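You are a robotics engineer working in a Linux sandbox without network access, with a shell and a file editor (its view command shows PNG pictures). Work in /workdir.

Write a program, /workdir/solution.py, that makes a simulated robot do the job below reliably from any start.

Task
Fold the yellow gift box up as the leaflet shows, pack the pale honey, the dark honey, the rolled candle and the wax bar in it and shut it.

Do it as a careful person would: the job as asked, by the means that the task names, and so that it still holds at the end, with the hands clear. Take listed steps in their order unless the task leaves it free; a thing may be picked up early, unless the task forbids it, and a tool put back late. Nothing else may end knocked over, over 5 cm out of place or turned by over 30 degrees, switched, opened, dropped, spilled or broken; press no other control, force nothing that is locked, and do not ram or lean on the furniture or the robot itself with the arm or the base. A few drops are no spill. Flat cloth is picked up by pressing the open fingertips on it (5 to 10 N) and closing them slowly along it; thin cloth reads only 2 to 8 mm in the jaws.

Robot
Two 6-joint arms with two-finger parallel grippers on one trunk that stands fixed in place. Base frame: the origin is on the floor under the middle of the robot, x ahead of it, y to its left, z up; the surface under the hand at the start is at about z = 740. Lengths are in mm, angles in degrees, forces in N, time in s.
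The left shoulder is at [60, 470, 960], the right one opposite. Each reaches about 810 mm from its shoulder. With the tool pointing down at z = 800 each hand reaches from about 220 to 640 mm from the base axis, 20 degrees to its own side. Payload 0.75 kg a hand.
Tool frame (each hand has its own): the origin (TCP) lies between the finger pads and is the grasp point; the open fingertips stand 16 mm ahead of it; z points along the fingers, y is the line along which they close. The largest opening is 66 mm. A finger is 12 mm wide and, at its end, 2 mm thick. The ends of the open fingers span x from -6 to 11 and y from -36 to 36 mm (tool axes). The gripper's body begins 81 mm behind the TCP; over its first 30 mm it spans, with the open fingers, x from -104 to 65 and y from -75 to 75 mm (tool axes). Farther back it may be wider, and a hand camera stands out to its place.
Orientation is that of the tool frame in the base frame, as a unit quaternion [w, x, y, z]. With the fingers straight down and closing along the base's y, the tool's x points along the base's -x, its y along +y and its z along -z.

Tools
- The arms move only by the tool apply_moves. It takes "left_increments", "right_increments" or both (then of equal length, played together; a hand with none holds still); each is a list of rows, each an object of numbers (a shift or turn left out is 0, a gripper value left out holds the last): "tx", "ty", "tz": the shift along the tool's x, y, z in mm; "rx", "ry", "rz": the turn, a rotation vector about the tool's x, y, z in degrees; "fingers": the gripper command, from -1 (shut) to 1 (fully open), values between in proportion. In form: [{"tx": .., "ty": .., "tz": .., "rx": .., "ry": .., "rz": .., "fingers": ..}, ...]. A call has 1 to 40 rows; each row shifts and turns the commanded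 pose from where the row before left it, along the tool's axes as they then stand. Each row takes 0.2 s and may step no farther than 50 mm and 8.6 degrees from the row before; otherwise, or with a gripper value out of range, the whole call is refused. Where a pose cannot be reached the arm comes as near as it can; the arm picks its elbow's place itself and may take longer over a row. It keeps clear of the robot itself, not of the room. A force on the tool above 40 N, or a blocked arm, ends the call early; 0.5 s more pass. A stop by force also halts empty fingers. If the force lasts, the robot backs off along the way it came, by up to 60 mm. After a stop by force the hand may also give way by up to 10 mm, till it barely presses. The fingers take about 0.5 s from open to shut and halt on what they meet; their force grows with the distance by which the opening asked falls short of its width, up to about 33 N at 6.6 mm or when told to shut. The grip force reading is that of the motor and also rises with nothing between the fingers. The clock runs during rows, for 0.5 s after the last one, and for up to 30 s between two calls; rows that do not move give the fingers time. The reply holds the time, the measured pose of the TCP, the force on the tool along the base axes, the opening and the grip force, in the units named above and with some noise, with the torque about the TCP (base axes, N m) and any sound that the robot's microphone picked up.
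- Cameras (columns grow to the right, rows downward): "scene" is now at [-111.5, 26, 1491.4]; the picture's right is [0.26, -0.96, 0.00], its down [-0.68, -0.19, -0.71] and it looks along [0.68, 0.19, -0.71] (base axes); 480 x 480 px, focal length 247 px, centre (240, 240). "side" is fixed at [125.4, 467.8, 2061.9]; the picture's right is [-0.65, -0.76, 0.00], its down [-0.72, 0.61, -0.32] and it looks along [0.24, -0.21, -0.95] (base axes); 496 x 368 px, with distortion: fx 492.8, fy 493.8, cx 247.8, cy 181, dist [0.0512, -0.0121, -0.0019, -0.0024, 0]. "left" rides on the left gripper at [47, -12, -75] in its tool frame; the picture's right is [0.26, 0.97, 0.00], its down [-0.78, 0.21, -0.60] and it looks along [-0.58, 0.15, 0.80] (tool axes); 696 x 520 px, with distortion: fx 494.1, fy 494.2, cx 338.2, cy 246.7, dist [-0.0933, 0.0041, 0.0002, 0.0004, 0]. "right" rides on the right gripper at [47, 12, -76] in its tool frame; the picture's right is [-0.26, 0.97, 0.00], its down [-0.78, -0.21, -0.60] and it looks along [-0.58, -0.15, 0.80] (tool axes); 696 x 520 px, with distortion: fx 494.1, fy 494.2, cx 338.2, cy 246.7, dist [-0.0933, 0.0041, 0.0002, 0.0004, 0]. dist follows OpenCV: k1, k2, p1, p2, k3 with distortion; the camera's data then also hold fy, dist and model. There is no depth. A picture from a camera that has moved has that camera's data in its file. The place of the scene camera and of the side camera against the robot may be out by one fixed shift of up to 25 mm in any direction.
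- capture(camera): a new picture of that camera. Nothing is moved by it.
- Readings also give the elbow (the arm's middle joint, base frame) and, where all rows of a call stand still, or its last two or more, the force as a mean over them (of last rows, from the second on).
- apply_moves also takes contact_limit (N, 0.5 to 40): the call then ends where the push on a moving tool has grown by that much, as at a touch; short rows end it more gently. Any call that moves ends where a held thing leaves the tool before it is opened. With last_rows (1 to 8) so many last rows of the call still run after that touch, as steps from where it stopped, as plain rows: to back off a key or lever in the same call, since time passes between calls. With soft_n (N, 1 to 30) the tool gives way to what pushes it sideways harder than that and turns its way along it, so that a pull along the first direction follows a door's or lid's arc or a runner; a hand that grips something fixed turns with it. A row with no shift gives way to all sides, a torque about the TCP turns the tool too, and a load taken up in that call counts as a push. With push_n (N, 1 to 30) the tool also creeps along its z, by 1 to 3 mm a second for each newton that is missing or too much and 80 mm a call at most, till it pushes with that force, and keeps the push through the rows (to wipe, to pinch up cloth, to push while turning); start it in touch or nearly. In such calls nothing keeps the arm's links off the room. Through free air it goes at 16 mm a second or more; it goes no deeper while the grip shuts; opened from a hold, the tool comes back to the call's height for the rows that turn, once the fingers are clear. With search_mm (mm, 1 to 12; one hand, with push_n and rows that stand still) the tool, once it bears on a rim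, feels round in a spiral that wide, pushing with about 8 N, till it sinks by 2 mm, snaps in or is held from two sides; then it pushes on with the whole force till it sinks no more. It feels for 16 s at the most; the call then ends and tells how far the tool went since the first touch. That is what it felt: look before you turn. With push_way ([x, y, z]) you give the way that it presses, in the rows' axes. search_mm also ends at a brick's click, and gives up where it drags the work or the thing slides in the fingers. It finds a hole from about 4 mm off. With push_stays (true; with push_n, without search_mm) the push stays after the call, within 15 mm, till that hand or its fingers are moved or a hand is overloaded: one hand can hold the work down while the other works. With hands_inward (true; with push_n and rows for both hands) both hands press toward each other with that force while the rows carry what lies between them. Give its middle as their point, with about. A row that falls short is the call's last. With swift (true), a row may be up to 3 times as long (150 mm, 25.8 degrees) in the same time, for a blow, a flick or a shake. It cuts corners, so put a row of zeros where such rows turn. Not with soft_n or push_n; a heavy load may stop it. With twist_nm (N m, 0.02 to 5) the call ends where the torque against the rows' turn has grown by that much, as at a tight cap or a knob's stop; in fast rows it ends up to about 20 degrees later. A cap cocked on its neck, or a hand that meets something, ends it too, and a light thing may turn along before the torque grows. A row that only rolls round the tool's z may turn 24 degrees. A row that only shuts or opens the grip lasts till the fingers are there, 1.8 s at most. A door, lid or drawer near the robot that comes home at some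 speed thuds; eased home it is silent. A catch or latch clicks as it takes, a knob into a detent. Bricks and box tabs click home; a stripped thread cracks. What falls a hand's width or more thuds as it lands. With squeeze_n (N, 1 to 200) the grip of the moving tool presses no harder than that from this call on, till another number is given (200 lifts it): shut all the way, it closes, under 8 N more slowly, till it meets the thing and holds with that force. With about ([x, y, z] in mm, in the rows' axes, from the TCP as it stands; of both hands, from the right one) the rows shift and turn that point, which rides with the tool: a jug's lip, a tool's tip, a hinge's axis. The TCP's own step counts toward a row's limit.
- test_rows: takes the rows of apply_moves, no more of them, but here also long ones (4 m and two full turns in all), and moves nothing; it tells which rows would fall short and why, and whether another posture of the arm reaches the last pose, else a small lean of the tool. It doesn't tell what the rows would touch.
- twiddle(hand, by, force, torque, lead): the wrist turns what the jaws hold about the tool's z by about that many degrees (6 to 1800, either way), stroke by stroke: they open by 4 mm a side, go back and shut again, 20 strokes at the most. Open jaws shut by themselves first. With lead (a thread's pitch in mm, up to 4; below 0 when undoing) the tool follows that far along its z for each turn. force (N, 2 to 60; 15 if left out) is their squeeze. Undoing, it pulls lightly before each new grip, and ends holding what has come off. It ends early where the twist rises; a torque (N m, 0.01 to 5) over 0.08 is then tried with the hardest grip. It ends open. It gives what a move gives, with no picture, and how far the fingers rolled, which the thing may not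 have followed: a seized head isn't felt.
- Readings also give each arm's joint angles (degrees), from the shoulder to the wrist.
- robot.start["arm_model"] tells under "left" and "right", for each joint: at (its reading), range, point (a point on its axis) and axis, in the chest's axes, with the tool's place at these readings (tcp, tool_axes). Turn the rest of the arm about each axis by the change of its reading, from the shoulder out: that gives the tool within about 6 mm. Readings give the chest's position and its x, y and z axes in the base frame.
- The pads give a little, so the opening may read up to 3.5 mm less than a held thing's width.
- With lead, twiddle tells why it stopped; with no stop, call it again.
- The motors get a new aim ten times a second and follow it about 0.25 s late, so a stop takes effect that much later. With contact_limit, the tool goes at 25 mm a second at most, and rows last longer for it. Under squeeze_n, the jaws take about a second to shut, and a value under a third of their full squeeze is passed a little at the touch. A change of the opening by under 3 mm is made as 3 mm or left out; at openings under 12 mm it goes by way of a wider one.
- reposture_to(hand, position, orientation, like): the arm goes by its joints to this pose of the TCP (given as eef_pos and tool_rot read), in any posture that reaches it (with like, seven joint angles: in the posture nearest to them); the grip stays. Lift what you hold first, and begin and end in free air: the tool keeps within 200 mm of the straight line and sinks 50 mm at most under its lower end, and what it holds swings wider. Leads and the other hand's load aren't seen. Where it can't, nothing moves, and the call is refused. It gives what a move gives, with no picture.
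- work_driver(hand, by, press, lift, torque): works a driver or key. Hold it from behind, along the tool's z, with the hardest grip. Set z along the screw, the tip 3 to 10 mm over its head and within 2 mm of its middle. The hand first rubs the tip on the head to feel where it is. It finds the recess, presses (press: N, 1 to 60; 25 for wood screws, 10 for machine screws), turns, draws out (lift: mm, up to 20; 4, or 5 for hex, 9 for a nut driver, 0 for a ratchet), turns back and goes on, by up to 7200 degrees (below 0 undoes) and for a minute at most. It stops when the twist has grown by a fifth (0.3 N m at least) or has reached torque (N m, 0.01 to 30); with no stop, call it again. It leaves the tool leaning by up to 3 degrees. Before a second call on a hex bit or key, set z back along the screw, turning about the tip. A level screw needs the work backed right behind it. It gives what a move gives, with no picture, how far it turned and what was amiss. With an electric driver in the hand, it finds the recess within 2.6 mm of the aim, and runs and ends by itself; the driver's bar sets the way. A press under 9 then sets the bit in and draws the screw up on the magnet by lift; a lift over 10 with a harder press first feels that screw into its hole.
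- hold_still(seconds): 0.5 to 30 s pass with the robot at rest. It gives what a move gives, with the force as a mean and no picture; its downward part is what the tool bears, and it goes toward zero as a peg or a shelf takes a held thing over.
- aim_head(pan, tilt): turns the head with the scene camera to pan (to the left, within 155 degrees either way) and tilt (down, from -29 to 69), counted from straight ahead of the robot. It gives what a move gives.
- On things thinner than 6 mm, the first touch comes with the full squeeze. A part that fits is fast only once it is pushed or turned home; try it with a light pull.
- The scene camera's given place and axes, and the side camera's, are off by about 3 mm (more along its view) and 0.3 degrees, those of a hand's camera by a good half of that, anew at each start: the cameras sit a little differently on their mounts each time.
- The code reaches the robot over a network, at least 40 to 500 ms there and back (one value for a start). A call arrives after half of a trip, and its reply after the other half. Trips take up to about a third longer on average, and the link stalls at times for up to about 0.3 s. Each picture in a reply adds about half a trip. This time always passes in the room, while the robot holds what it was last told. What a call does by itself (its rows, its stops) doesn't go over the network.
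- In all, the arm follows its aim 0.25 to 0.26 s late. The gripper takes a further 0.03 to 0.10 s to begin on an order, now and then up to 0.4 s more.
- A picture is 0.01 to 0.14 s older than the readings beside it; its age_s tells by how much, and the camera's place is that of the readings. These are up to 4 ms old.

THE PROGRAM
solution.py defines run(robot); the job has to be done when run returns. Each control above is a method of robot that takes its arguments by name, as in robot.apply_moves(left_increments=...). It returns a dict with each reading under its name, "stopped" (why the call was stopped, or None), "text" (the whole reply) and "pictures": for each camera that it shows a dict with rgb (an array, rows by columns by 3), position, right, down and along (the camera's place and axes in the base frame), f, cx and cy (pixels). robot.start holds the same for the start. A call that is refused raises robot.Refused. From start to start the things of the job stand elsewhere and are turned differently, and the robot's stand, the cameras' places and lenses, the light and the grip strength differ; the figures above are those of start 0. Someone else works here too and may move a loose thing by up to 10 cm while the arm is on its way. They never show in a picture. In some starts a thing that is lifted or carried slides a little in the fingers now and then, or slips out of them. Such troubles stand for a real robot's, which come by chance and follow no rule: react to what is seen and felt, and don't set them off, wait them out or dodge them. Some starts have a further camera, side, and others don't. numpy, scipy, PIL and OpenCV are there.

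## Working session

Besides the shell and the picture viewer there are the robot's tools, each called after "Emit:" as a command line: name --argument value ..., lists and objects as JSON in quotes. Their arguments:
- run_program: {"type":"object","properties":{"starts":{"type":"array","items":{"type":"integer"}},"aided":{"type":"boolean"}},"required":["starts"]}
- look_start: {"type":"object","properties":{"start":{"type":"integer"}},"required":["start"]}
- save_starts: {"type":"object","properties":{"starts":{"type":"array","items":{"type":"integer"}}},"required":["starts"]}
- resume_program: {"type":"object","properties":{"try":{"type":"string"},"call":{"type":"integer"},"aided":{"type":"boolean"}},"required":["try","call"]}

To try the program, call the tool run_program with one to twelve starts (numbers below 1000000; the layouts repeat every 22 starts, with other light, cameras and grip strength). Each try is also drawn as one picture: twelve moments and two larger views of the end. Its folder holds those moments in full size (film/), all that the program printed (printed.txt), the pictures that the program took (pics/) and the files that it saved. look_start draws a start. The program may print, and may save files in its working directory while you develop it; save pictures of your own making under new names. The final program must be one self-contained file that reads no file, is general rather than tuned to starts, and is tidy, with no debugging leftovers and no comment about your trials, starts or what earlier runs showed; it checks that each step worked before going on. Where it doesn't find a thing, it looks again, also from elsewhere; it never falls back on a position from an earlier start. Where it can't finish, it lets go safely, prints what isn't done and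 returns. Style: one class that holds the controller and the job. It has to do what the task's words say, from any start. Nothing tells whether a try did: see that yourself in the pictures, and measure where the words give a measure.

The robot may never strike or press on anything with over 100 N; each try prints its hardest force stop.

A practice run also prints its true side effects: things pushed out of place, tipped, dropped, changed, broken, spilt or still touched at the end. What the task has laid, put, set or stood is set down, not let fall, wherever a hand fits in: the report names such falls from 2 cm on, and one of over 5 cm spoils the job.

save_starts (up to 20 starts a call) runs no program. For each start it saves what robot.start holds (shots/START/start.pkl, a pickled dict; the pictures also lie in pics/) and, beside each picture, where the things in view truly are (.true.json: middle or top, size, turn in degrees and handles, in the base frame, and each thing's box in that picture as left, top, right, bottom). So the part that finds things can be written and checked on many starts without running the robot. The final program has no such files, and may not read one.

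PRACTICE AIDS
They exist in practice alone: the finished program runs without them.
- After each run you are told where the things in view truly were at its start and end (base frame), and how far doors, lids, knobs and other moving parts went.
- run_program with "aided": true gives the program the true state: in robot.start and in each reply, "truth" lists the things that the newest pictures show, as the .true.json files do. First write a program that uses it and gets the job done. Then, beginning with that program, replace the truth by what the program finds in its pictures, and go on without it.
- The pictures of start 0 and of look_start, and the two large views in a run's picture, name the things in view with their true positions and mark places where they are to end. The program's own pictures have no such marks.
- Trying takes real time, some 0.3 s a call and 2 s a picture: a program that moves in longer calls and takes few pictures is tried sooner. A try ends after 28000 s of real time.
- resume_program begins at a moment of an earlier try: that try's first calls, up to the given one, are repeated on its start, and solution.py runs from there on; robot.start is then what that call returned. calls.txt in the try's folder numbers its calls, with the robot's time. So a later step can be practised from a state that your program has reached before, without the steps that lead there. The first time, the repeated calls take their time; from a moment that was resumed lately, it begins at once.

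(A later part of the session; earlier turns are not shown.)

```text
truly, parts that move: yellow gift box front wall turns from 90 (shut) to 0 (open) degrees: 0 at the start, -0.3 to 147.7 on the way, 89.2 at the end; yellow gift box left front ear turns from 90 (shut) to 0 (open) degrees: -0 at the start, -25.2 to 161.6 on the way, 89.5 at the end; yellow gift box right front ear turns from 90 (shut) to 0 (open) degrees: -0 at the start, -12 to 149.9 on the way, 89.5 at the end; yellow gift box left outer wall turns from 90 (shut) to 0 (open) degrees: -0 at the start, -0 to 90.4 on the way, 89.6 at the end; yellow gift box right outer wall turns from 90 (shut) to 0 (open) degrees: -0 at the start, -0.1 to 90.4 on the way, 89.6 at the end; yellow gift box left wall top turns from 90 (shut) to 0 (open) degrees: 0 at the start, 0 to 98 on the way, 93.6 at the end; yellow gift box back wall turns from 90 (shut) to 0 (open) degrees: -0 at the start, -0 to 147.6 on the way, 91.2 at the end; yellow gift box right wall top turns from 90 (shut) to 0 (open) degrees: 0 at the start, 0 to 99.5 on the way, 93.1 at the end

start 120: the program ran to its end; ended at 1334 s after 524 calls; force stops 1, the hardest at 83 N; side effects: none; picture: runs/120_start120/film.png
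truly, at the start (base frame, mm): yellow gift box middle [414.0, 263.0, 741.0], turned -83.0 degrees; pale honey middle [378.0, -225.0, 767.0], turned 167.0 degrees; yellow gift box inside top [418.0, 264.0, 743.0], turned -83.0 degrees; dark honey middle [300.0, -207.0, 767.0], turned 167.0 degrees; rolled candle middle [401.0, -128.0, 765.0], turned 167.0 degrees; wax bar middle [323.0, -110.0, 758.0], turned -103.0 degrees; yellow gift box right front ear middle [342.0, 138.0, 741.0], turned to -0.0 degrees (shut 90.0, open 0.0); yellow gift box right outer wall middle [429.0, 139.0, 741.0], turned to -0.0 degrees (shut 90.0, open 0.0); yellow gift box right wall top middle [434.0, 105.0, 741.0], turned to 0.0 degrees (shut 90.0, open 0.0); yellow gift box front wall middle [327.0, 252.0, 741.0], turned to 0.0 degrees (shut 90.0, open 0.0); yellow gift box right inner wall middle [438.0, 71.0, 741.0], turned to 0.0 degrees (shut 90.0, open 0.0); yellow gift box right back ear middle [514.0, 160.0, 741.0], turned to 0.0 degrees (shut 90.0, open 0.0); yellow gift box back wall middle [501.0, 274.0, 741.0], turned to -0.0 degrees (shut 90.0, open 0.0); yellow gift box left front ear middle [313.0, 366.0, 741.0], turned to -0.0 degrees (shut 90.0, open 0.0); yellow gift box left outer wall middle [398.0, 387.0, 741.0], turned to -0.0 degrees (shut 90.0, open 0.0); yellow gift box right lid wing middle [600.0, 180.0, 741.0], turned to 0.0 degrees (shut 90.0, open 0.0)
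truly, at the end (base frame, mm): yellow gift box middle [708.0, 404.0, 742.0], turned 163.0 degrees; pale honey middle [645.0, 402.0, 763.0], turned 28.0 degrees; yellow gift box inside top [707.0, 400.0, 743.0], turned 163.0 degrees; dark honey middle [696.0, 389.0, 763.0], turned 71.0 degrees; rolled candle middle [698.0, 443.0, 760.0], turned 55.0 degrees; wax bar middle [312.0, -105.0, 758.0], turned -109.0 degrees; yellow gift box tuck flap middle [707.0, 400.0, 932.0], turned to 0.2 degrees (shut 90.0, open 0.0); yellow gift box right lid wing middle [598.0, 402.0, 855.0], turned to 4.4 degrees (shut 90.0, open 0.0); yellow gift box lid middle [698.0, 370.0, 856.0], turned to 21.1 degrees (shut 90.0, open 0.0); yellow gift box right wall top middle [622.0, 430.0, 804.0], turned to 94.9 degrees (shut 90.0, open 0.0); yellow gift box right outer wall middle [619.0, 431.0, 773.0], turned to 89.6 degrees (shut 90.0, open 0.0); yellow gift box right inner wall middle [625.0, 429.0, 773.0], turned to 85.0 degrees (shut 90.0, open 0.0); yellow gift box right back ear middle [613.0, 401.0, 771.0], turned to 89.5 degrees (shut 90.0, open 0.0); yellow gift box left lid wing middle [799.0, 339.0, 856.0], turned to -1.1 degrees (shut 90.0, open 0.0); yellow gift box back wall middle [692.0, 351.0, 773.0], turned to 90.6 degrees (shut 90.0, open 0.0); yellow gift box front wall middle [725.0, 459.0, 773.0], turned to 89.5 degrees (shut 90.0, open 0.0)
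truly, parts that move: yellow gift box right front ear turns from 90 (shut) to 0 (open) degrees: -0 at the start, -12.9 to 159.6 on the way, 89.5 at the end; yellow gift box right outer wall turns from 90 (shut) to 0 (open) degrees: -0 at the start, -0 to 90.4 on the way, 89.6 at the end; yellow gift box right wall top turns from 90 (shut) to 0 (open) degrees: 0 at the start, 0 to 99.7 on the way, 94.9 at the end; yellow gift box front wall turns from 90 (shut) to 0 (open) degrees: 0 at the start, -0.3 to 148.2 on the way, 89.5 at the end; yellow gift box right inner wall turns from 90 (shut) to 0 (open) degrees: 0 at the start, -0.1 to 103.8 on the way, 85 at the end; yellow gift box right back ear turns from 90 (shut) to 0 (open) degrees: 0 at the start, -14 to 142.6 on the way, 89.5 at the end; yellow gift box back wall turns from 90 (shut) to 0 (open) degrees: -0 at the start, -0 to 148.6 on the way, 90.6 at the end; yellow gift box left front ear turns from 90 (shut) to 0 (open) degrees: -0 at the start, -26.1 to 152.5 on the way, 89.5 at the end

start 121: the program ran to its end; ended at 1289 s after 595 calls; force stops 0; side effects: none; picture: runs/120_start121/film.png
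truly, at the start (base frame, mm): yellow gift box middle [353.0, 105.0, 741.0], turned -113.0 degrees; pale honey middle [261.0, -206.0, 767.0], turned 21.0 degrees; yellow gift box inside top [357.0, 103.0, 743.0], turned -113.0 degrees; dark honey middle [335.0, -177.0, 767.0], turned 21.0 degrees; rolled candle middle [297.0, -299.0, 765.0], turned 21.0 degrees; wax bar middle [372.0, -270.0, 758.0], turned 111.0 degrees; yellow gift box right outer wall middle [305.0, -10.0, 741.0], turned to -0.0 degrees (shut 90.0, open 0.0); yellow gift box right back ear middle [389.0, -34.0, 741.0], turned to 0.0 degrees (shut 90.0, open 0.0); yellow gift box right wall top middle [292.0, -43.0, 741.0], turned to 0.0 degrees (shut 90.0, open 0.0); yellow gift box back wall middle [434.0, 71.0, 741.0], turned to -0.0 degrees (shut 90.0, open 0.0); yellow gift box right inner wall middle [278.0, -74.0, 741.0], turned to 0.0 degrees (shut 90.0, open 0.0); yellow gift box right front ear middle [229.0, 32.0, 741.0], turned to -0.0 degrees (shut 90.0, open 0.0); yellow gift box front wall middle [272.0, 139.0, 741.0], turned to 0.0 degrees (shut 90.0, open 0.0); yellow gift box right lid wing middle [474.0, -59.0, 741.0], turned to 0.0 degrees (shut 90.0, open 0.0); yellow gift box lid middle [514.0, 38.0, 741.0], turned to -0.0 degrees (shut 90.0, open 0.0); honey gift fittings board middle [316.0, -238.0, 744.0], turned 21.0 degrees
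truly, at the end (base frame, mm): yellow gift box middle [436.0, 262.0, 741.0], turned -61.0 degrees; pale honey middle [481.0, 235.0, 762.0], turned 97.0 degrees; yellow gift box inside top [440.0, 264.0, 743.0], turned -61.0 degrees; dark honey middle [455.0, 282.0, 762.0], turned 60.0 degrees; rolled candle middle [436.0, 243.0, 760.0], turned 47.0 degrees; wax bar middle [415.0, 303.0, 753.0], turned -150.0 degrees; yellow gift box left wall top middle [392.0, 340.0, 804.0], turned to 93.1 degrees (shut 90.0, open 0.0); yellow gift box lid middle [436.0, 262.0, 803.0], turned to 90.4 degrees (shut 90.0, open 0.0); yellow gift box left lid wing middle [397.0, 333.0, 780.0], turned to 91.2 degrees (shut 90.0, open 0.0); yellow gift box left front ear middle [364.0, 325.0, 772.0], turned to 89.5 degrees (shut 90.0, open 0.0); yellow gift box left outer wall middle [390.0, 343.0, 773.0], turned to 89.6 degrees (shut 90.0, open 0.0); yellow gift box left inner wall middle [394.0, 337.0, 773.0], turned to 86.2 degrees (shut 90.0, open 0.0); yellow gift box tuck flap middle [389.0, 235.0, 774.0], turned to 89.2 degrees (shut 90.0, open 0.0); yellow gift box front wall middle [386.0, 234.0, 773.0], turned to 89.3 degrees (shut 90.0, open 0.0); yellow gift box left back ear middle [419.0, 356.0, 771.0], turned to 89.5 degrees (shut 90.0, open 0.0); yellow gift box right wall top middle [480.0, 183.0, 804.0], turned to 93.7 degrees (shut 90.0, open 0.0)
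truly, parts that move: yellow gift box right outer wall turns from 90 (shut) to 0 (open) degrees: -0 at the start, -0 to 90.4 on the way, 89.6 at the end; yellow gift box right back ear turns from 90 (shut) to 0 (open) degrees: 0 at the start, -10.7 to 136 on the way, 89.5 at the end; yellow gift box right wall top turns from 90 (shut) to 0 (open) degrees: 0 at the start, 0 to 99.7 on the way, 93.7 at the end; yellow gift box back wall turns from 90 (shut) to 0 (open) degrees: -0 at the start, -0 to 146.5 on the way, 91.1 at the end; yellow gift box right inner wall turns from 90 (shut) to 0 (open) degrees: 0 at the start, -0.1 to 108.2 on the way, 85.7 at the end; yellow gift box right front ear turns from 90 (shut) to 0 (open) degrees: -0 at the start, -9.2 to 158.1 on the way, 89.5 at the end; yellow gift box front wall turns from 90 (shut) to 0 (open) degrees: 0 at the start, -0.1 to 146.1 on the way, 89.3 at the end; yellow gift box right lid wing turns from 90 (shut) to 0 (open) degrees: 0 at the start, 0 to 158.5 on the way, 90.7 at the end

start 122: the program ran to its end; ended at 1088 s after 489 calls; force stops 0; side effects: none; picture: runs/120_start122/film.png
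truly, at the start (base frame, mm): yellow gift box middle [378.0, 288.0, 741.0], turned -119.0 degrees; pale honey middle [481.0, -50.0, 767.0], turned -45.0 degrees; yellow gift box inside top [381.0, 286.0, 743.0], turned -119.0 degrees; dark honey middle [538.0, -107.0, 767.0], turned -45.0 degrees; rolled candle middle [410.0, -120.0, 765.0], turned -45.0 degrees; wax bar middle [466.0, -177.0, 758.0], turned 45.0 degrees; yellow gift box right outer wall middle [317.0, 179.0, 741.0], turned to -0.0 degrees (shut 90.0, open 0.0); yellow gift box right back ear middle [398.0, 146.0, 741.0], turned to 0.0 degrees (shut 90.0, open 0.0); honey gift fittings board middle [474.0, -113.0, 744.0], turned -45.0 degrees; yellow gift box right wall top middle [300.0, 149.0, 741.0], turned to 0.0 degrees (shut 90.0, open 0.0); yellow gift box back wall middle [455.0, 246.0, 741.0], turned to -0.0 degrees (shut 90.0, open 0.0); yellow gift box right inner wall middle [283.0, 119.0, 741.0], turned to 0.0 degrees (shut 90.0, open 0.0); yellow gift box right front ear middle [246.0, 230.0, 741.0], turned to -0.0 degrees (shut 90.0, open 0.0); yellow gift box front wall middle [301.0, 331.0, 741.0], turned to 0.0 degrees (shut 90.0, open 0.0); yellow gift box right lid wing middle [479.0, 112.0, 741.0], turned to 0.0 degrees (shut 90.0, open 0.0); yellow gift box lid middle [530.0, 204.0, 741.0], turned to -0.0 degrees (shut 90.0, open 0.0)
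truly, at the end (base frame, mm): yellow gift box middle [535.0, 311.0, 742.0], turned 176.0 degrees; pale honey middle [232.0, 109.0, 760.0], turned 47.0 degrees; yellow gift box inside top [534.0, 307.0, 743.0], turned 176.0 degrees; dark honey middle [538.0, -107.0, 767.0], turned -45.0 degrees; rolled candle middle [410.0, -120.0, 765.0], turned -45.0 degrees; wax bar middle [466.0, -177.0, 758.0], turned 45.0 degrees; yellow gift box tuck flap middle [538.0, 350.0, 905.0], turned to 0.2 degrees (shut 90.0, open 0.0); yellow gift box right lid wing middle [428.0, 302.0, 845.0], turned to -1.0 degrees (shut 90.0, open 0.0); yellow gift box right wall top middle [445.0, 318.0, 804.0], turned to 95.0 degrees (shut 90.0, open 0.0); honey gift fittings board middle [474.0, -113.0, 744.0], turned -45.0 degrees
truly, parts that move: yellow gift box right outer wall turns from 90 (shut) to 0 (open) degrees: -0 at the start, -0 to 90.4 on the way, 89.6 at the end; yellow gift box right back ear turns from 90 (shut) to 0 (open) degrees: 0 at the start, -12.9 to 135.6 on the way, 89.5 at the end; yellow gift box right wall top turns from 90 (shut) to 0 (open) degrees: 0 at the start, 0 to 99.7 on the way, 95 at the end; yellow gift box back wall turns from 90 (shut) to 0 (open) degrees: -0 at the start, -0 to 148 on the way, 91.1 at the end; yellow gift box right inner wall turns from 90 (shut) to 0 (open) degrees: 0 at the start, -0.2 to 103.3 on the way, 84.3 at the end; yellow gift box right front ear turns from 90 (shut) to 0 (open) degrees: -0 at the start, -11.4 to 153.5 on the way, 89.5 at the end; yellow gift box front wall turns from 90 (shut) to 0 (open) degrees: 0 at the start, 0 to 147.4 on the way, 89.5 at the end; yellow gift box right lid wing turns from 90 (shut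) to 0 (open) degrees: 0 at the start, -4.8 to 2 on the way, -1 at the end

start 123: the program ran to its end; ended at 1205 s after 562 calls; force stops 0; side effects: none; picture: runs/120_start123/film.png
truly, at the start (base frame, mm): yellow gift box middle [350.0, 410.0, 741.0], turned -90.0 degrees; pale honey middle [466.0, -78.0, 767.0], turned 154.0 degrees; yellow gift box inside top [354.0, 410.0, 743.0], turned -90.0 degrees; dark honey middle [395.0, -43.0, 767.0], turned 154.0 degrees; rolled candle middle [511.0, 12.0, 765.0], turned 154.0 degrees; wax bar middle [439.0, 47.0, 758.0], turned -116.0 degrees; yellow gift box back wall middle [438.0, 410.0, 741.0], turned to -0.0 degrees (shut 90.0, open 0.0); yellow gift box right back ear middle [436.0, 295.0, 741.0], turned to 0.0 degrees (shut 90.0, open 0.0); yellow gift box lid middle [525.0, 409.0, 741.0], turned to -0.0 degrees (shut 90.0, open 0.0); yellow gift box right outer wall middle [350.0, 285.0, 741.0], turned to -0.0 degrees (shut 90.0, open 0.0); yellow gift box right lid wing middle [525.0, 304.0, 741.0], turned to 0.0 degrees (shut 90.0, open 0.0); yellow gift box left back ear middle [437.0, 525.0, 741.0], turned to 0.0 degrees (shut 90.0, open 0.0); yellow gift box right wall top middle [350.0, 250.0, 741.0], turned to 0.0 degrees (shut 90.0, open 0.0); yellow gift box front wall middle [262.0, 410.0, 741.0], turned to 0.0 degrees (shut 90.0, open 0.0); yellow gift box left outer wall middle [351.0, 535.0, 741.0], turned to -0.0 degrees (shut 90.0, open 0.0); yellow gift box right front ear middle [263.0, 295.0, 741.0], turned to -0.0 degrees (shut 90.0, open 0.0)
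truly, at the end (base frame, mm): yellow gift box middle [454.0, 265.0, 741.0], turned -63.0 degrees; pale honey middle [493.0, 240.0, 762.0], turned -131.0 degrees; yellow gift box inside top [458.0, 266.0, 743.0], turned -63.0 degrees; dark honey middle [469.0, 284.0, 762.0], turned -85.0 degrees; rolled candle middle [449.0, 245.0, 760.0], turned -135.0 degrees; wax bar middle [429.0, 305.0, 753.0], turned 29.0 degrees; yellow gift box left wall top middle [414.0, 345.0, 804.0], turned to 93.0 degrees (shut 90.0, open 0.0); yellow gift box lid middle [455.0, 265.0, 803.0], turned to 90.8 degrees (shut 90.0, open 0.0); yellow gift box left front ear middle [386.0, 331.0, 772.0], turned to 89.5 degrees (shut 90.0, open 0.0); yellow gift box left lid wing middle [419.0, 338.0, 779.0], turned to 91.3 degrees (shut 90.0, open 0.0); yellow gift box left outer wall middle [412.0, 348.0, 773.0], turned to 89.6 degrees (shut 90.0, open 0.0); yellow gift box left inner wall middle [416.0, 342.0, 773.0], turned to 86.3 degrees (shut 90.0, open 0.0); yellow gift box front wall middle [404.0, 239.0, 773.0], turned to 89.2 degrees (shut 90.0, open 0.0); yellow gift box tuck flap middle [406.0, 240.0, 773.0], turned to 88.8 degrees (shut 90.0, open 0.0); yellow gift box left back ear middle [442.0, 359.0, 771.0], turned to 89.5 degrees (shut 90.0, open 0.0); yellow gift box right wall top middle [495.0, 184.0, 804.0], turned to 93.3 degrees (shut 90.0, open 0.0)
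truly, parts that move: yellow gift box back wall turns from 90 (shut) to 0 (open) degrees: -0 at the start, -0 to 148.4 on the way, 91.2 at the end; yellow gift box right back ear turns from 90 (shut) to 0 (open) degrees: 0 at the start, -12.9 to 164.6 on the way, 89.5 at the end; yellow gift box lid turns from 90 (shut) to 0 (open) degrees: -0 at the start, -10 to 90.8 on the way, 90.8 at the end; yellow gift box right outer wall turns from 90 (shut) to 0 (open) degrees: -0 at the start, -0 to 90.4 on the way, 89.6 at the end; yellow gift box right lid wing turns from 90 (shut) to 0 (open) degrees: 0 at the start, 0 to 160 on the way, 91.3 at the end; yellow gift box left back ear turns from 90 (shut) to 0 (open) degrees: 0 at the start, -27.8 to 133.7 on the way, 89.5 at the end; yellow gift box right wall top turns from 90 (shut) to 0 (open) degrees: 0 at the start, 0 to 99.4 on the way, 93.3 at the end; yellow gift box front wall turns from 90 (shut) to 0 (open) degrees: 0 at the start, -0.1 to 147.9 on the way, 89.2 at the end

start 124: the program ran to its end; ended at 264 s after 149 calls; force stops 0; side effects: none; picture: runs/120_start124/film.png
truly, at the start (base frame, mm): yellow gift box middle [303.0, 407.0, 741.0], turned -73.0 degrees; pale honey middle [386.0, -12.0, 767.0], turned 152.0 degrees; yellow gift box inside top [307.0, 408.0, 743.0], turned -73.0 degrees; dark honey middle [315.0, 25.0, 767.0], turned 152.0 degrees; rolled candle middle [433.0, 76.0, 765.0], turned 152.0 degrees; wax bar middle [362.0, 113.0, 758.0], turned -118.0 degrees; yellow gift box back wall middle [387.0, 433.0, 741.0], turned to -0.0 degrees (shut 90.0, open 0.0); yellow gift box right back ear middle [420.0, 323.0, 741.0], turned to 0.0 degrees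 (shut 90.0, open 0.0); yellow gift box right outer wall middle [340.0, 288.0, 741.0], turned to -0.0 degrees (shut 90.0, open 0.0); yellow gift box lid middle [470.0, 459.0, 741.0], turned to -0.0 degrees (shut 90.0, open 0.0); yellow gift box right lid wing middle [501.0, 358.0, 741.0], turned to 0.0 degrees (shut 90.0, open 0.0); yellow gift box left back ear middle [352.0, 543.0, 741.0], turned to 0.0 degrees (shut 90.0, open 0.0); yellow gift box right wall top middle [350.0, 254.0, 741.0], turned to 0.0 degrees (shut 90.0, open 0.0); yellow gift box front wall middle [219.0, 382.0, 741.0], turned to 0.0 degrees (shut 90.0, open 0.0); yellow gift box left outer wall middle [266.0, 527.0, 741.0], turned to -0.0 degrees (shut 90.0, open 0.0); yellow gift box right front ear middle [254.0, 272.0, 741.0], turned to -0.0 degrees (shut 90.0, open 0.0)
truly, at the end (base frame, mm): yellow gift box middle [303.0, 407.0, 741.0], turned -73.0 degrees; pale honey middle [386.0, -12.0, 767.0], turned 152.0 degrees; yellow gift box inside top [307.0, 408.0, 743.0], turned -73.0 degrees; dark honey middle [315.0, 25.0, 767.0], turned 152.0 degrees; rolled candle middle [433.0, 76.0, 765.0], turned 152.0 degrees; wax bar middle [362.0, 113.0, 758.0], turned -118.0 degrees; yellow gift box right inner wall middle [360.0, 222.0, 741.0], turned to 0.0 degrees (shut 90.0, open 0.0); yellow gift box right wall top middle [350.0, 254.0, 741.0], turned to 0.0 degrees (shut 90.0, open 0.0); yellow gift box right front ear middle [254.0, 272.0, 741.0], turned to -0.0 degrees (shut 90.0, open 0.0); honey gift fittings board middle [374.0, 50.0, 744.0], turned 152.0 degrees; yellow gift box right outer wall middle [340.0, 288.0, 741.0], turned to -0.0 degrees (shut 90.0, open 0.0); yellow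 gift box right back ear middle [420.0, 323.0, 741.0], turned to 0.0 degrees (shut 90.0, open 0.0); yellow gift box front wall middle [219.0, 382.0, 741.0], turned to 0.0 degrees (shut 90.0, open 0.0); yellow gift box left back ear middle [352.0, 543.0, 741.0], turned to 0.0 degrees (shut 90.0, open 0.0); yellow gift box back wall middle [387.0, 433.0, 741.0], turned to -0.0 degrees (shut 90.0, open 0.0); yellow gift box left lid wing middle [439.0, 559.0, 741.0], turned to 0.0 degrees (shut 90.0, open 0.0)
truly, parts that move: yellow gift box back wall turns from 90 (shut) to 0 (open) degrees: -0 at the start, -0 to -0 on the way, -0 at the end; yellow gift box right back ear turns from 90 (shut) to 0 (open) degrees: 0 at the start, 0 to 0 on the way, 0 at the end; yellow gift box right outer wall turns from 90 (shut) to 0 (open) degrees: -0 at the start, -0 to -0 on the way, -0 at the end; yellow gift box lid turns from 90 (shut) to 0 (open) degrees: -0 at the start, -0 to -0 on the way, -0 at the end; yellow gift box right lid wing turns from 90 (shut) to 0 (open) degrees: 0 at the start, 0 to 0 on the way, 0 at the end; yellow gift box left back ear turns from 90 (shut) to 0 (open) degrees: 0 at the start, 0 to 0 on the way, 0 at the end; yellow gift box right wall top turns from 90 (shut) to 0 (open) degrees: 0 at the start, 0 to 0 on the way, 0 at the end; yellow gift box front wall turns from 90 (shut) to 0 (open) degrees: 0 at the start, 0 to 0 on the way, 0 at the end

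start 125: the program ran to its end; ended at 1533 s after 633 calls; force stops 0; side effects: none; picture: runs/120_start125/film.png
truly, at the start (base frame, mm): yellow gift box middle [251.0, 295.0, 741.0], turned -94.0 degrees; pale honey middle [392.0, -135.0, 767.0], turned 67.0 degrees; yellow gift box inside top [255.0, 295.0, 743.0], turned -94.0 degrees; dark honey middle [423.0, -61.0, 767.0], turned 67.0 degrees; rolled candle middle [484.0, -173.0, 765.0], turned 67.0 degrees; wax bar middle [515.0, -100.0, 758.0], turned 157.0 degrees; honey gift fittings board middle [453.0, -117.0, 744.0], turned 67.0 degrees; yellow gift box lid middle [425.0, 284.0, 741.0], turned to -0.0 degrees (shut 90.0, open 0.0); yellow gift box left lid wing middle [432.0, 389.0, 741.0], turned to 0.0 degrees (shut 90.0, open 0.0); honey gift leaflet middle [656.0, 289.0, 873.0], turned -75.0 degrees; yellow gift box tuck flap middle [507.0, 278.0, 741.0], turned to -0.0 degrees (shut 90.0, open 0.0); yellow gift box back wall middle [339.0, 289.0, 741.0], turned to -0.0 degrees (shut 90.0, open 0.0); yellow gift box left back ear middle [345.0, 404.0, 741.0], turned to 0.0 degrees (shut 90.0, open 0.0); yellow gift box right inner wall middle [238.0, 101.0, 741.0], turned to 0.0 degrees (shut 90.0, open 0.0); yellow gift box right lid wing middle [418.0, 179.0, 741.0], turned to 0.0 degrees (shut 90.0, open 0.0); yellow gift box right wall top middle [240.0, 136.0, 741.0], turned to 0.0 degrees (shut 90.0, open 0.0)
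truly, at the end (base frame, mm): yellow gift box middle [433.0, 272.0, 741.0], turned -52.0 degrees; pale honey middle [479.0, 254.0, 762.0], turned -177.0 degrees; yellow gift box inside top [436.0, 274.0, 743.0], turned -52.0 degrees; rolled candle middle [434.0, 253.0, 760.0], turned 172.0 degrees; wax bar middle [405.0, 306.0, 753.0], turned -140.0 degrees; yellow gift box left wall top middle [378.0, 343.0, 804.0], turned to 91.5 degrees (shut 90.0, open 0.0); yellow gift box lid middle [433.0, 272.0, 803.0], turned to 90.6 degrees (shut 90.0, open 0.0); yellow gift box left lid wing middle [384.0, 336.0, 780.0], turned to 92.9 degrees (shut 90.0, open 0.0); yellow gift box left front ear middle [353.0, 324.0, 772.0], turned to 89.5 degrees (shut 90.0, open 0.0); yellow gift box left outer wall middle [376.0, 346.0, 773.0], turned to 89.6 degrees (shut 90.0, open 0.0); yellow gift box left inner wall middle [380.0, 340.0, 773.0], turned to 87.8 degrees (shut 90.0, open 0.0); yellow gift box left back ear middle [402.0, 362.0, 771.0], turned to 89.5 degrees (shut 90.0, open 0.0); yellow gift box tuck flap middle [390.0, 239.0, 773.0], turned to 89.0 degrees (shut 90.0, open 0.0); yellow gift box front wall middle [388.0, 237.0, 773.0], turned to 89.3 degrees (shut 90.0, open 0.0); yellow gift box back wall middle [477.0, 306.0, 773.0], turned to 91.1 degrees (shut 90.0, open 0.0); yellow gift box right wall top middle [488.0, 201.0, 804.0], turned to 93.7 degrees (shut 90.0, open 0.0)
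truly, parts that move: yellow gift box lid turns from 90 (shut) to 0 (open) degrees: -0 at the start, -9.1 to 90.6 on the way, 90.6 at the end; yellow gift box left lid wing turns from 90 (shut) to 0 (open) degrees: 0 at the start, -0.2 to 160 on the way, 92.9 at the end; yellow gift box tuck flap turns from 90 (shut) to 0 (open) degrees: -0 at the start, -31.3 to 120.3 on the way, 89 at the end; yellow gift box back wall turns from 90 (shut) to 0 (open) degrees: -0 at the start, -0 to 148.4 on the way, 91.1 at the end; yellow gift box left back ear turns from 90 (shut) to 0 (open) degrees: 0 at the start, -27.8 to 139.6 on the way, 89.5 at the end; yellow gift box right inner wall turns from 90 (shut) to 0 (open) degrees: 0 at the start, -0.2 to 99.4 on the way, 85.7 at the end; yellow gift box right lid wing turns from 90 (shut) to 0 (open) degrees: 0 at the start, -1.1 to 160.4 on the way, 92 at the end; yellow gift box right wall top turns from 90 (shut) to 0 (open) degrees: 0 at the start, 0 to 99.3 on the way, 93.7 at the end

start 126: the program ran to its end; ended at 1517 s after 593 calls; force stops 0; side effects: none; picture: runs/120_start126/film.png
truly, at the start (base frame, mm): yellow gift box middle [364.0, 250.0, 741.0], turned -49.0 degrees; pale honey middle [561.0, -34.0, 767.0], turned -94.0 degrees; yellow gift box inside top [367.0, 253.0, 743.0], turned -49.0 degrees; dark honey middle [555.0, -114.0, 767.0], turned -94.0 degrees; rolled candle middle [461.0, -27.0, 765.0], turned -94.0 degrees; wax bar middle [455.0, -106.0, 758.0], turned -4.0 degrees; honey gift fittings board middle [508.0, -70.0, 744.0], turned -94.0 degrees; yellow gift box back wall middle [431.0, 308.0, 741.0], turned to -0.0 degrees (shut 90.0, open 0.0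); yellow gift box front wall middle [297.0, 193.0, 741.0], turned to 0.0 degrees (shut 90.0, open 0.0); yellow gift box right outer wall middle [445.0, 155.0, 741.0], turned to -0.0 degrees (shut 90.0, open 0.0); yellow gift box right back ear middle [504.0, 219.0, 741.0], turned to 0.0 degrees (shut 90.0, open 0.0); yellow gift box right front ear middle [373.0, 106.0, 741.0], turned to -0.0 degrees (shut 90.0, open 0.0); yellow gift box left outer wall middle [282.0, 345.0, 741.0], turned to -0.0 degrees (shut 90.0, open 0.0); yellow gift box right wall top middle [468.0, 129.0, 741.0], turned to 0.0 degrees (shut 90.0, open 0.0); yellow gift box left back ear middle [354.0, 394.0, 741.0], turned to 0.0 degrees (shut 90.0, open 0.0); yellow gift box left front ear middle [223.0, 281.0, 741.0], turned to -0.0 degrees (shut 90.0, open 0.0)
truly, at the end (base frame, mm): yellow gift box middle [447.0, 260.0, 741.0], turned -58.0 degrees; pale honey middle [490.0, 235.0, 762.0], turned -68.0 degrees; yellow gift box inside top [451.0, 262.0, 743.0], turned -58.0 degrees; dark honey middle [465.0, 279.0, 762.0], turned 12.0 degrees; rolled candle middle [447.0, 239.0, 760.0], turned -12.0 degrees; wax bar middle [424.0, 298.0, 753.0], turned 33.0 degrees; yellow gift box left wall top middle [399.0, 336.0, 804.0], turned to 93.7 degrees (shut 90.0, open 0.0); yellow gift box lid middle [447.0, 260.0, 804.0], turned to 89.5 degrees (shut 90.0, open 0.0); yellow gift box left lid wing middle [404.0, 328.0, 781.0], turned to 92.7 degrees (shut 90.0, open 0.0); yellow gift box left front ear middle [372.0, 319.0, 772.0], turned to 89.5 degrees (shut 90.0, open 0.0); yellow gift box left outer wall middle [397.0, 339.0, 773.0], turned to 89.6 degrees (shut 90.0, open 0.0);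 yellow gift box left inner wall middle [401.0, 332.0, 773.0], turned to 85.7 degrees (shut 90.0, open 0.0); yellow gift box tuck flap middle [402.0, 231.0, 775.0], turned to 90.1 degrees (shut 90.0, open 0.0); yellow gift box left back ear middle [425.0, 352.0, 771.0], turned to 89.5 degrees (shut 90.0, open 0.0); yellow gift box front wall middle [399.0, 229.0, 773.0], turned to 89.2 degrees (shut 90.0, open 0.0); yellow gift box right wall top middle [496.0, 183.0, 804.0], turned to 93.7 degrees (shut 90.0, open 0.0)
truly, parts that move: yellow gift box back wall turns from 90 (shut) to 0 (open) degrees: -0 at the start, -0 to 148.2 on the way, 91.2 at the end; yellow gift box front wall turns from 90 (shut) to 0 (open) degrees: 0 at the start, -0.1 to 148.1 on the way, 89.2 at the end; yellow gift box right outer wall turns from 90 (shut) to 0 (open) degrees: -0 at the start, -0 to 90.4 on the way, 89.6 at the end; yellow gift box right back ear turns from 90 (shut) to 0 (open) degrees: 0 at the start, -13.1 to 133.2 on the way, 89.5 at the end; yellow gift box right front ear turns from 90 (shut) to 0 (open) degrees: -0 at the start, -12.8 to 156.9 on the way, 89.5 at the end; yellow gift box left outer wall turns from 90 (shut) to 0 (open) degrees: -0 at the start, -0 to 90.4 on the way, 89.6 at the end; yellow gift box right wall top turns from 90 (shut) to 0 (open) degrees: 0 at the start, 0 to 99.7 on the way, 93.7 at the end; yellow gift box left back ear turns from 90 (shut) to 0 (open) degrees: 0 at the start, -26.4 to 131.6 on the way, 89.5 at the end
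```

```bash
cd /workdir && ./keep 120; ./sm 120; wc -l src/*.py
```

```text
== 120_start117: #658 END t=1362 443
FAIL pack ('pale honey',) test drop
FAIL pack ('dark honey',) test drop
FAIL pack ('rolled candle',) test drop
== 120_start118: #686 END t=1707 456
FAIL pack ('pale honey',) test drop
FAIL pack ('dark honey',) the fingers missed the dark honey
FAIL pack ('dark honey',) test drop
FAIL pack ('rolled candle',) test drop
FAIL pack ('wax bar',) test drop
== 120_start119: #671 END t=1387 502
FAIL fold_ear (1, -1) reposture_to was refused: it found no way there; nothing moved
FAIL pack ('pale honey',) test drop
FAIL pack ('dark honey',) test drop
FAIL pack ('wax bar',) test drop
== 120_start120: #477 step23 pack['wax bar'] t=1218
FAIL pack ('dark honey',) test drop
FAIL pack ('wax bar',) stopped in row 2 (left hand): the force on the tool passed its limit at 83 N (the readings
HALT the arm can't reach the work
== 120_start121: #595 END t=1289 622
FAIL pack ('pale honey',) test drop
FAIL pack ('dark honey',) test drop
FAIL pack ('rolled candle',) test drop
FAIL pack ('wax bar',) test drop
== 120_start122: #381 step20 pack['pale honey'] t=858
FAIL fold_ear (1, -1) the crease ('back ear', -1) stands at 53 degrees only
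FAIL pack ('pale honey',) the pale honey has missed the box
FAIL pack ('pale honey',) the pale honey has missed the box
FAIL pack ('pale honey',) stopped in row 2 (left hand): the held thing left the tool; the commanded pose is now the 
HALT the box isn't seen as it should be
== 120_start123: #562 END t=1205 243
FAIL pack ('pale honey',) test drop
FAIL pack ('dark honey',) test drop
FAIL pack ('wax bar',) test drop
== 120_start124: #0 step0 survey[] t=0
FAIL survey () the right hand's camera doesn't see the flat box
FAIL survey () the right hand's camera doesn't see the flat box
FAIL survey () the right hand's camera doesn't see the flat box
FAIL survey () the right hand's camera doesn't see the flat box
FAIL survey () the right hand's camera doesn't see the flat box
HALT the right hand's camera doesn't see the flat box
== 120_start125: #633 END t=1532 641
FAIL pack ('pale honey',) test drop
FAIL pack ('dark honey',) test drop
FAIL pack ('rolled candle',) test drop
FAIL pack ('wax bar',) test drop
== 120_start126: #593 END t=1516 410
FAIL pack ('wax bar',) test drop
   298 src/1_geometry.py
   227 src/2_grips.py
   259 src/3_vision.py
   219 src/4_room.py
   365 src/5_motion.py
   527 src/6_job.py
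    70 src/dev.py
    14 src/truth.py
  1979 total
```

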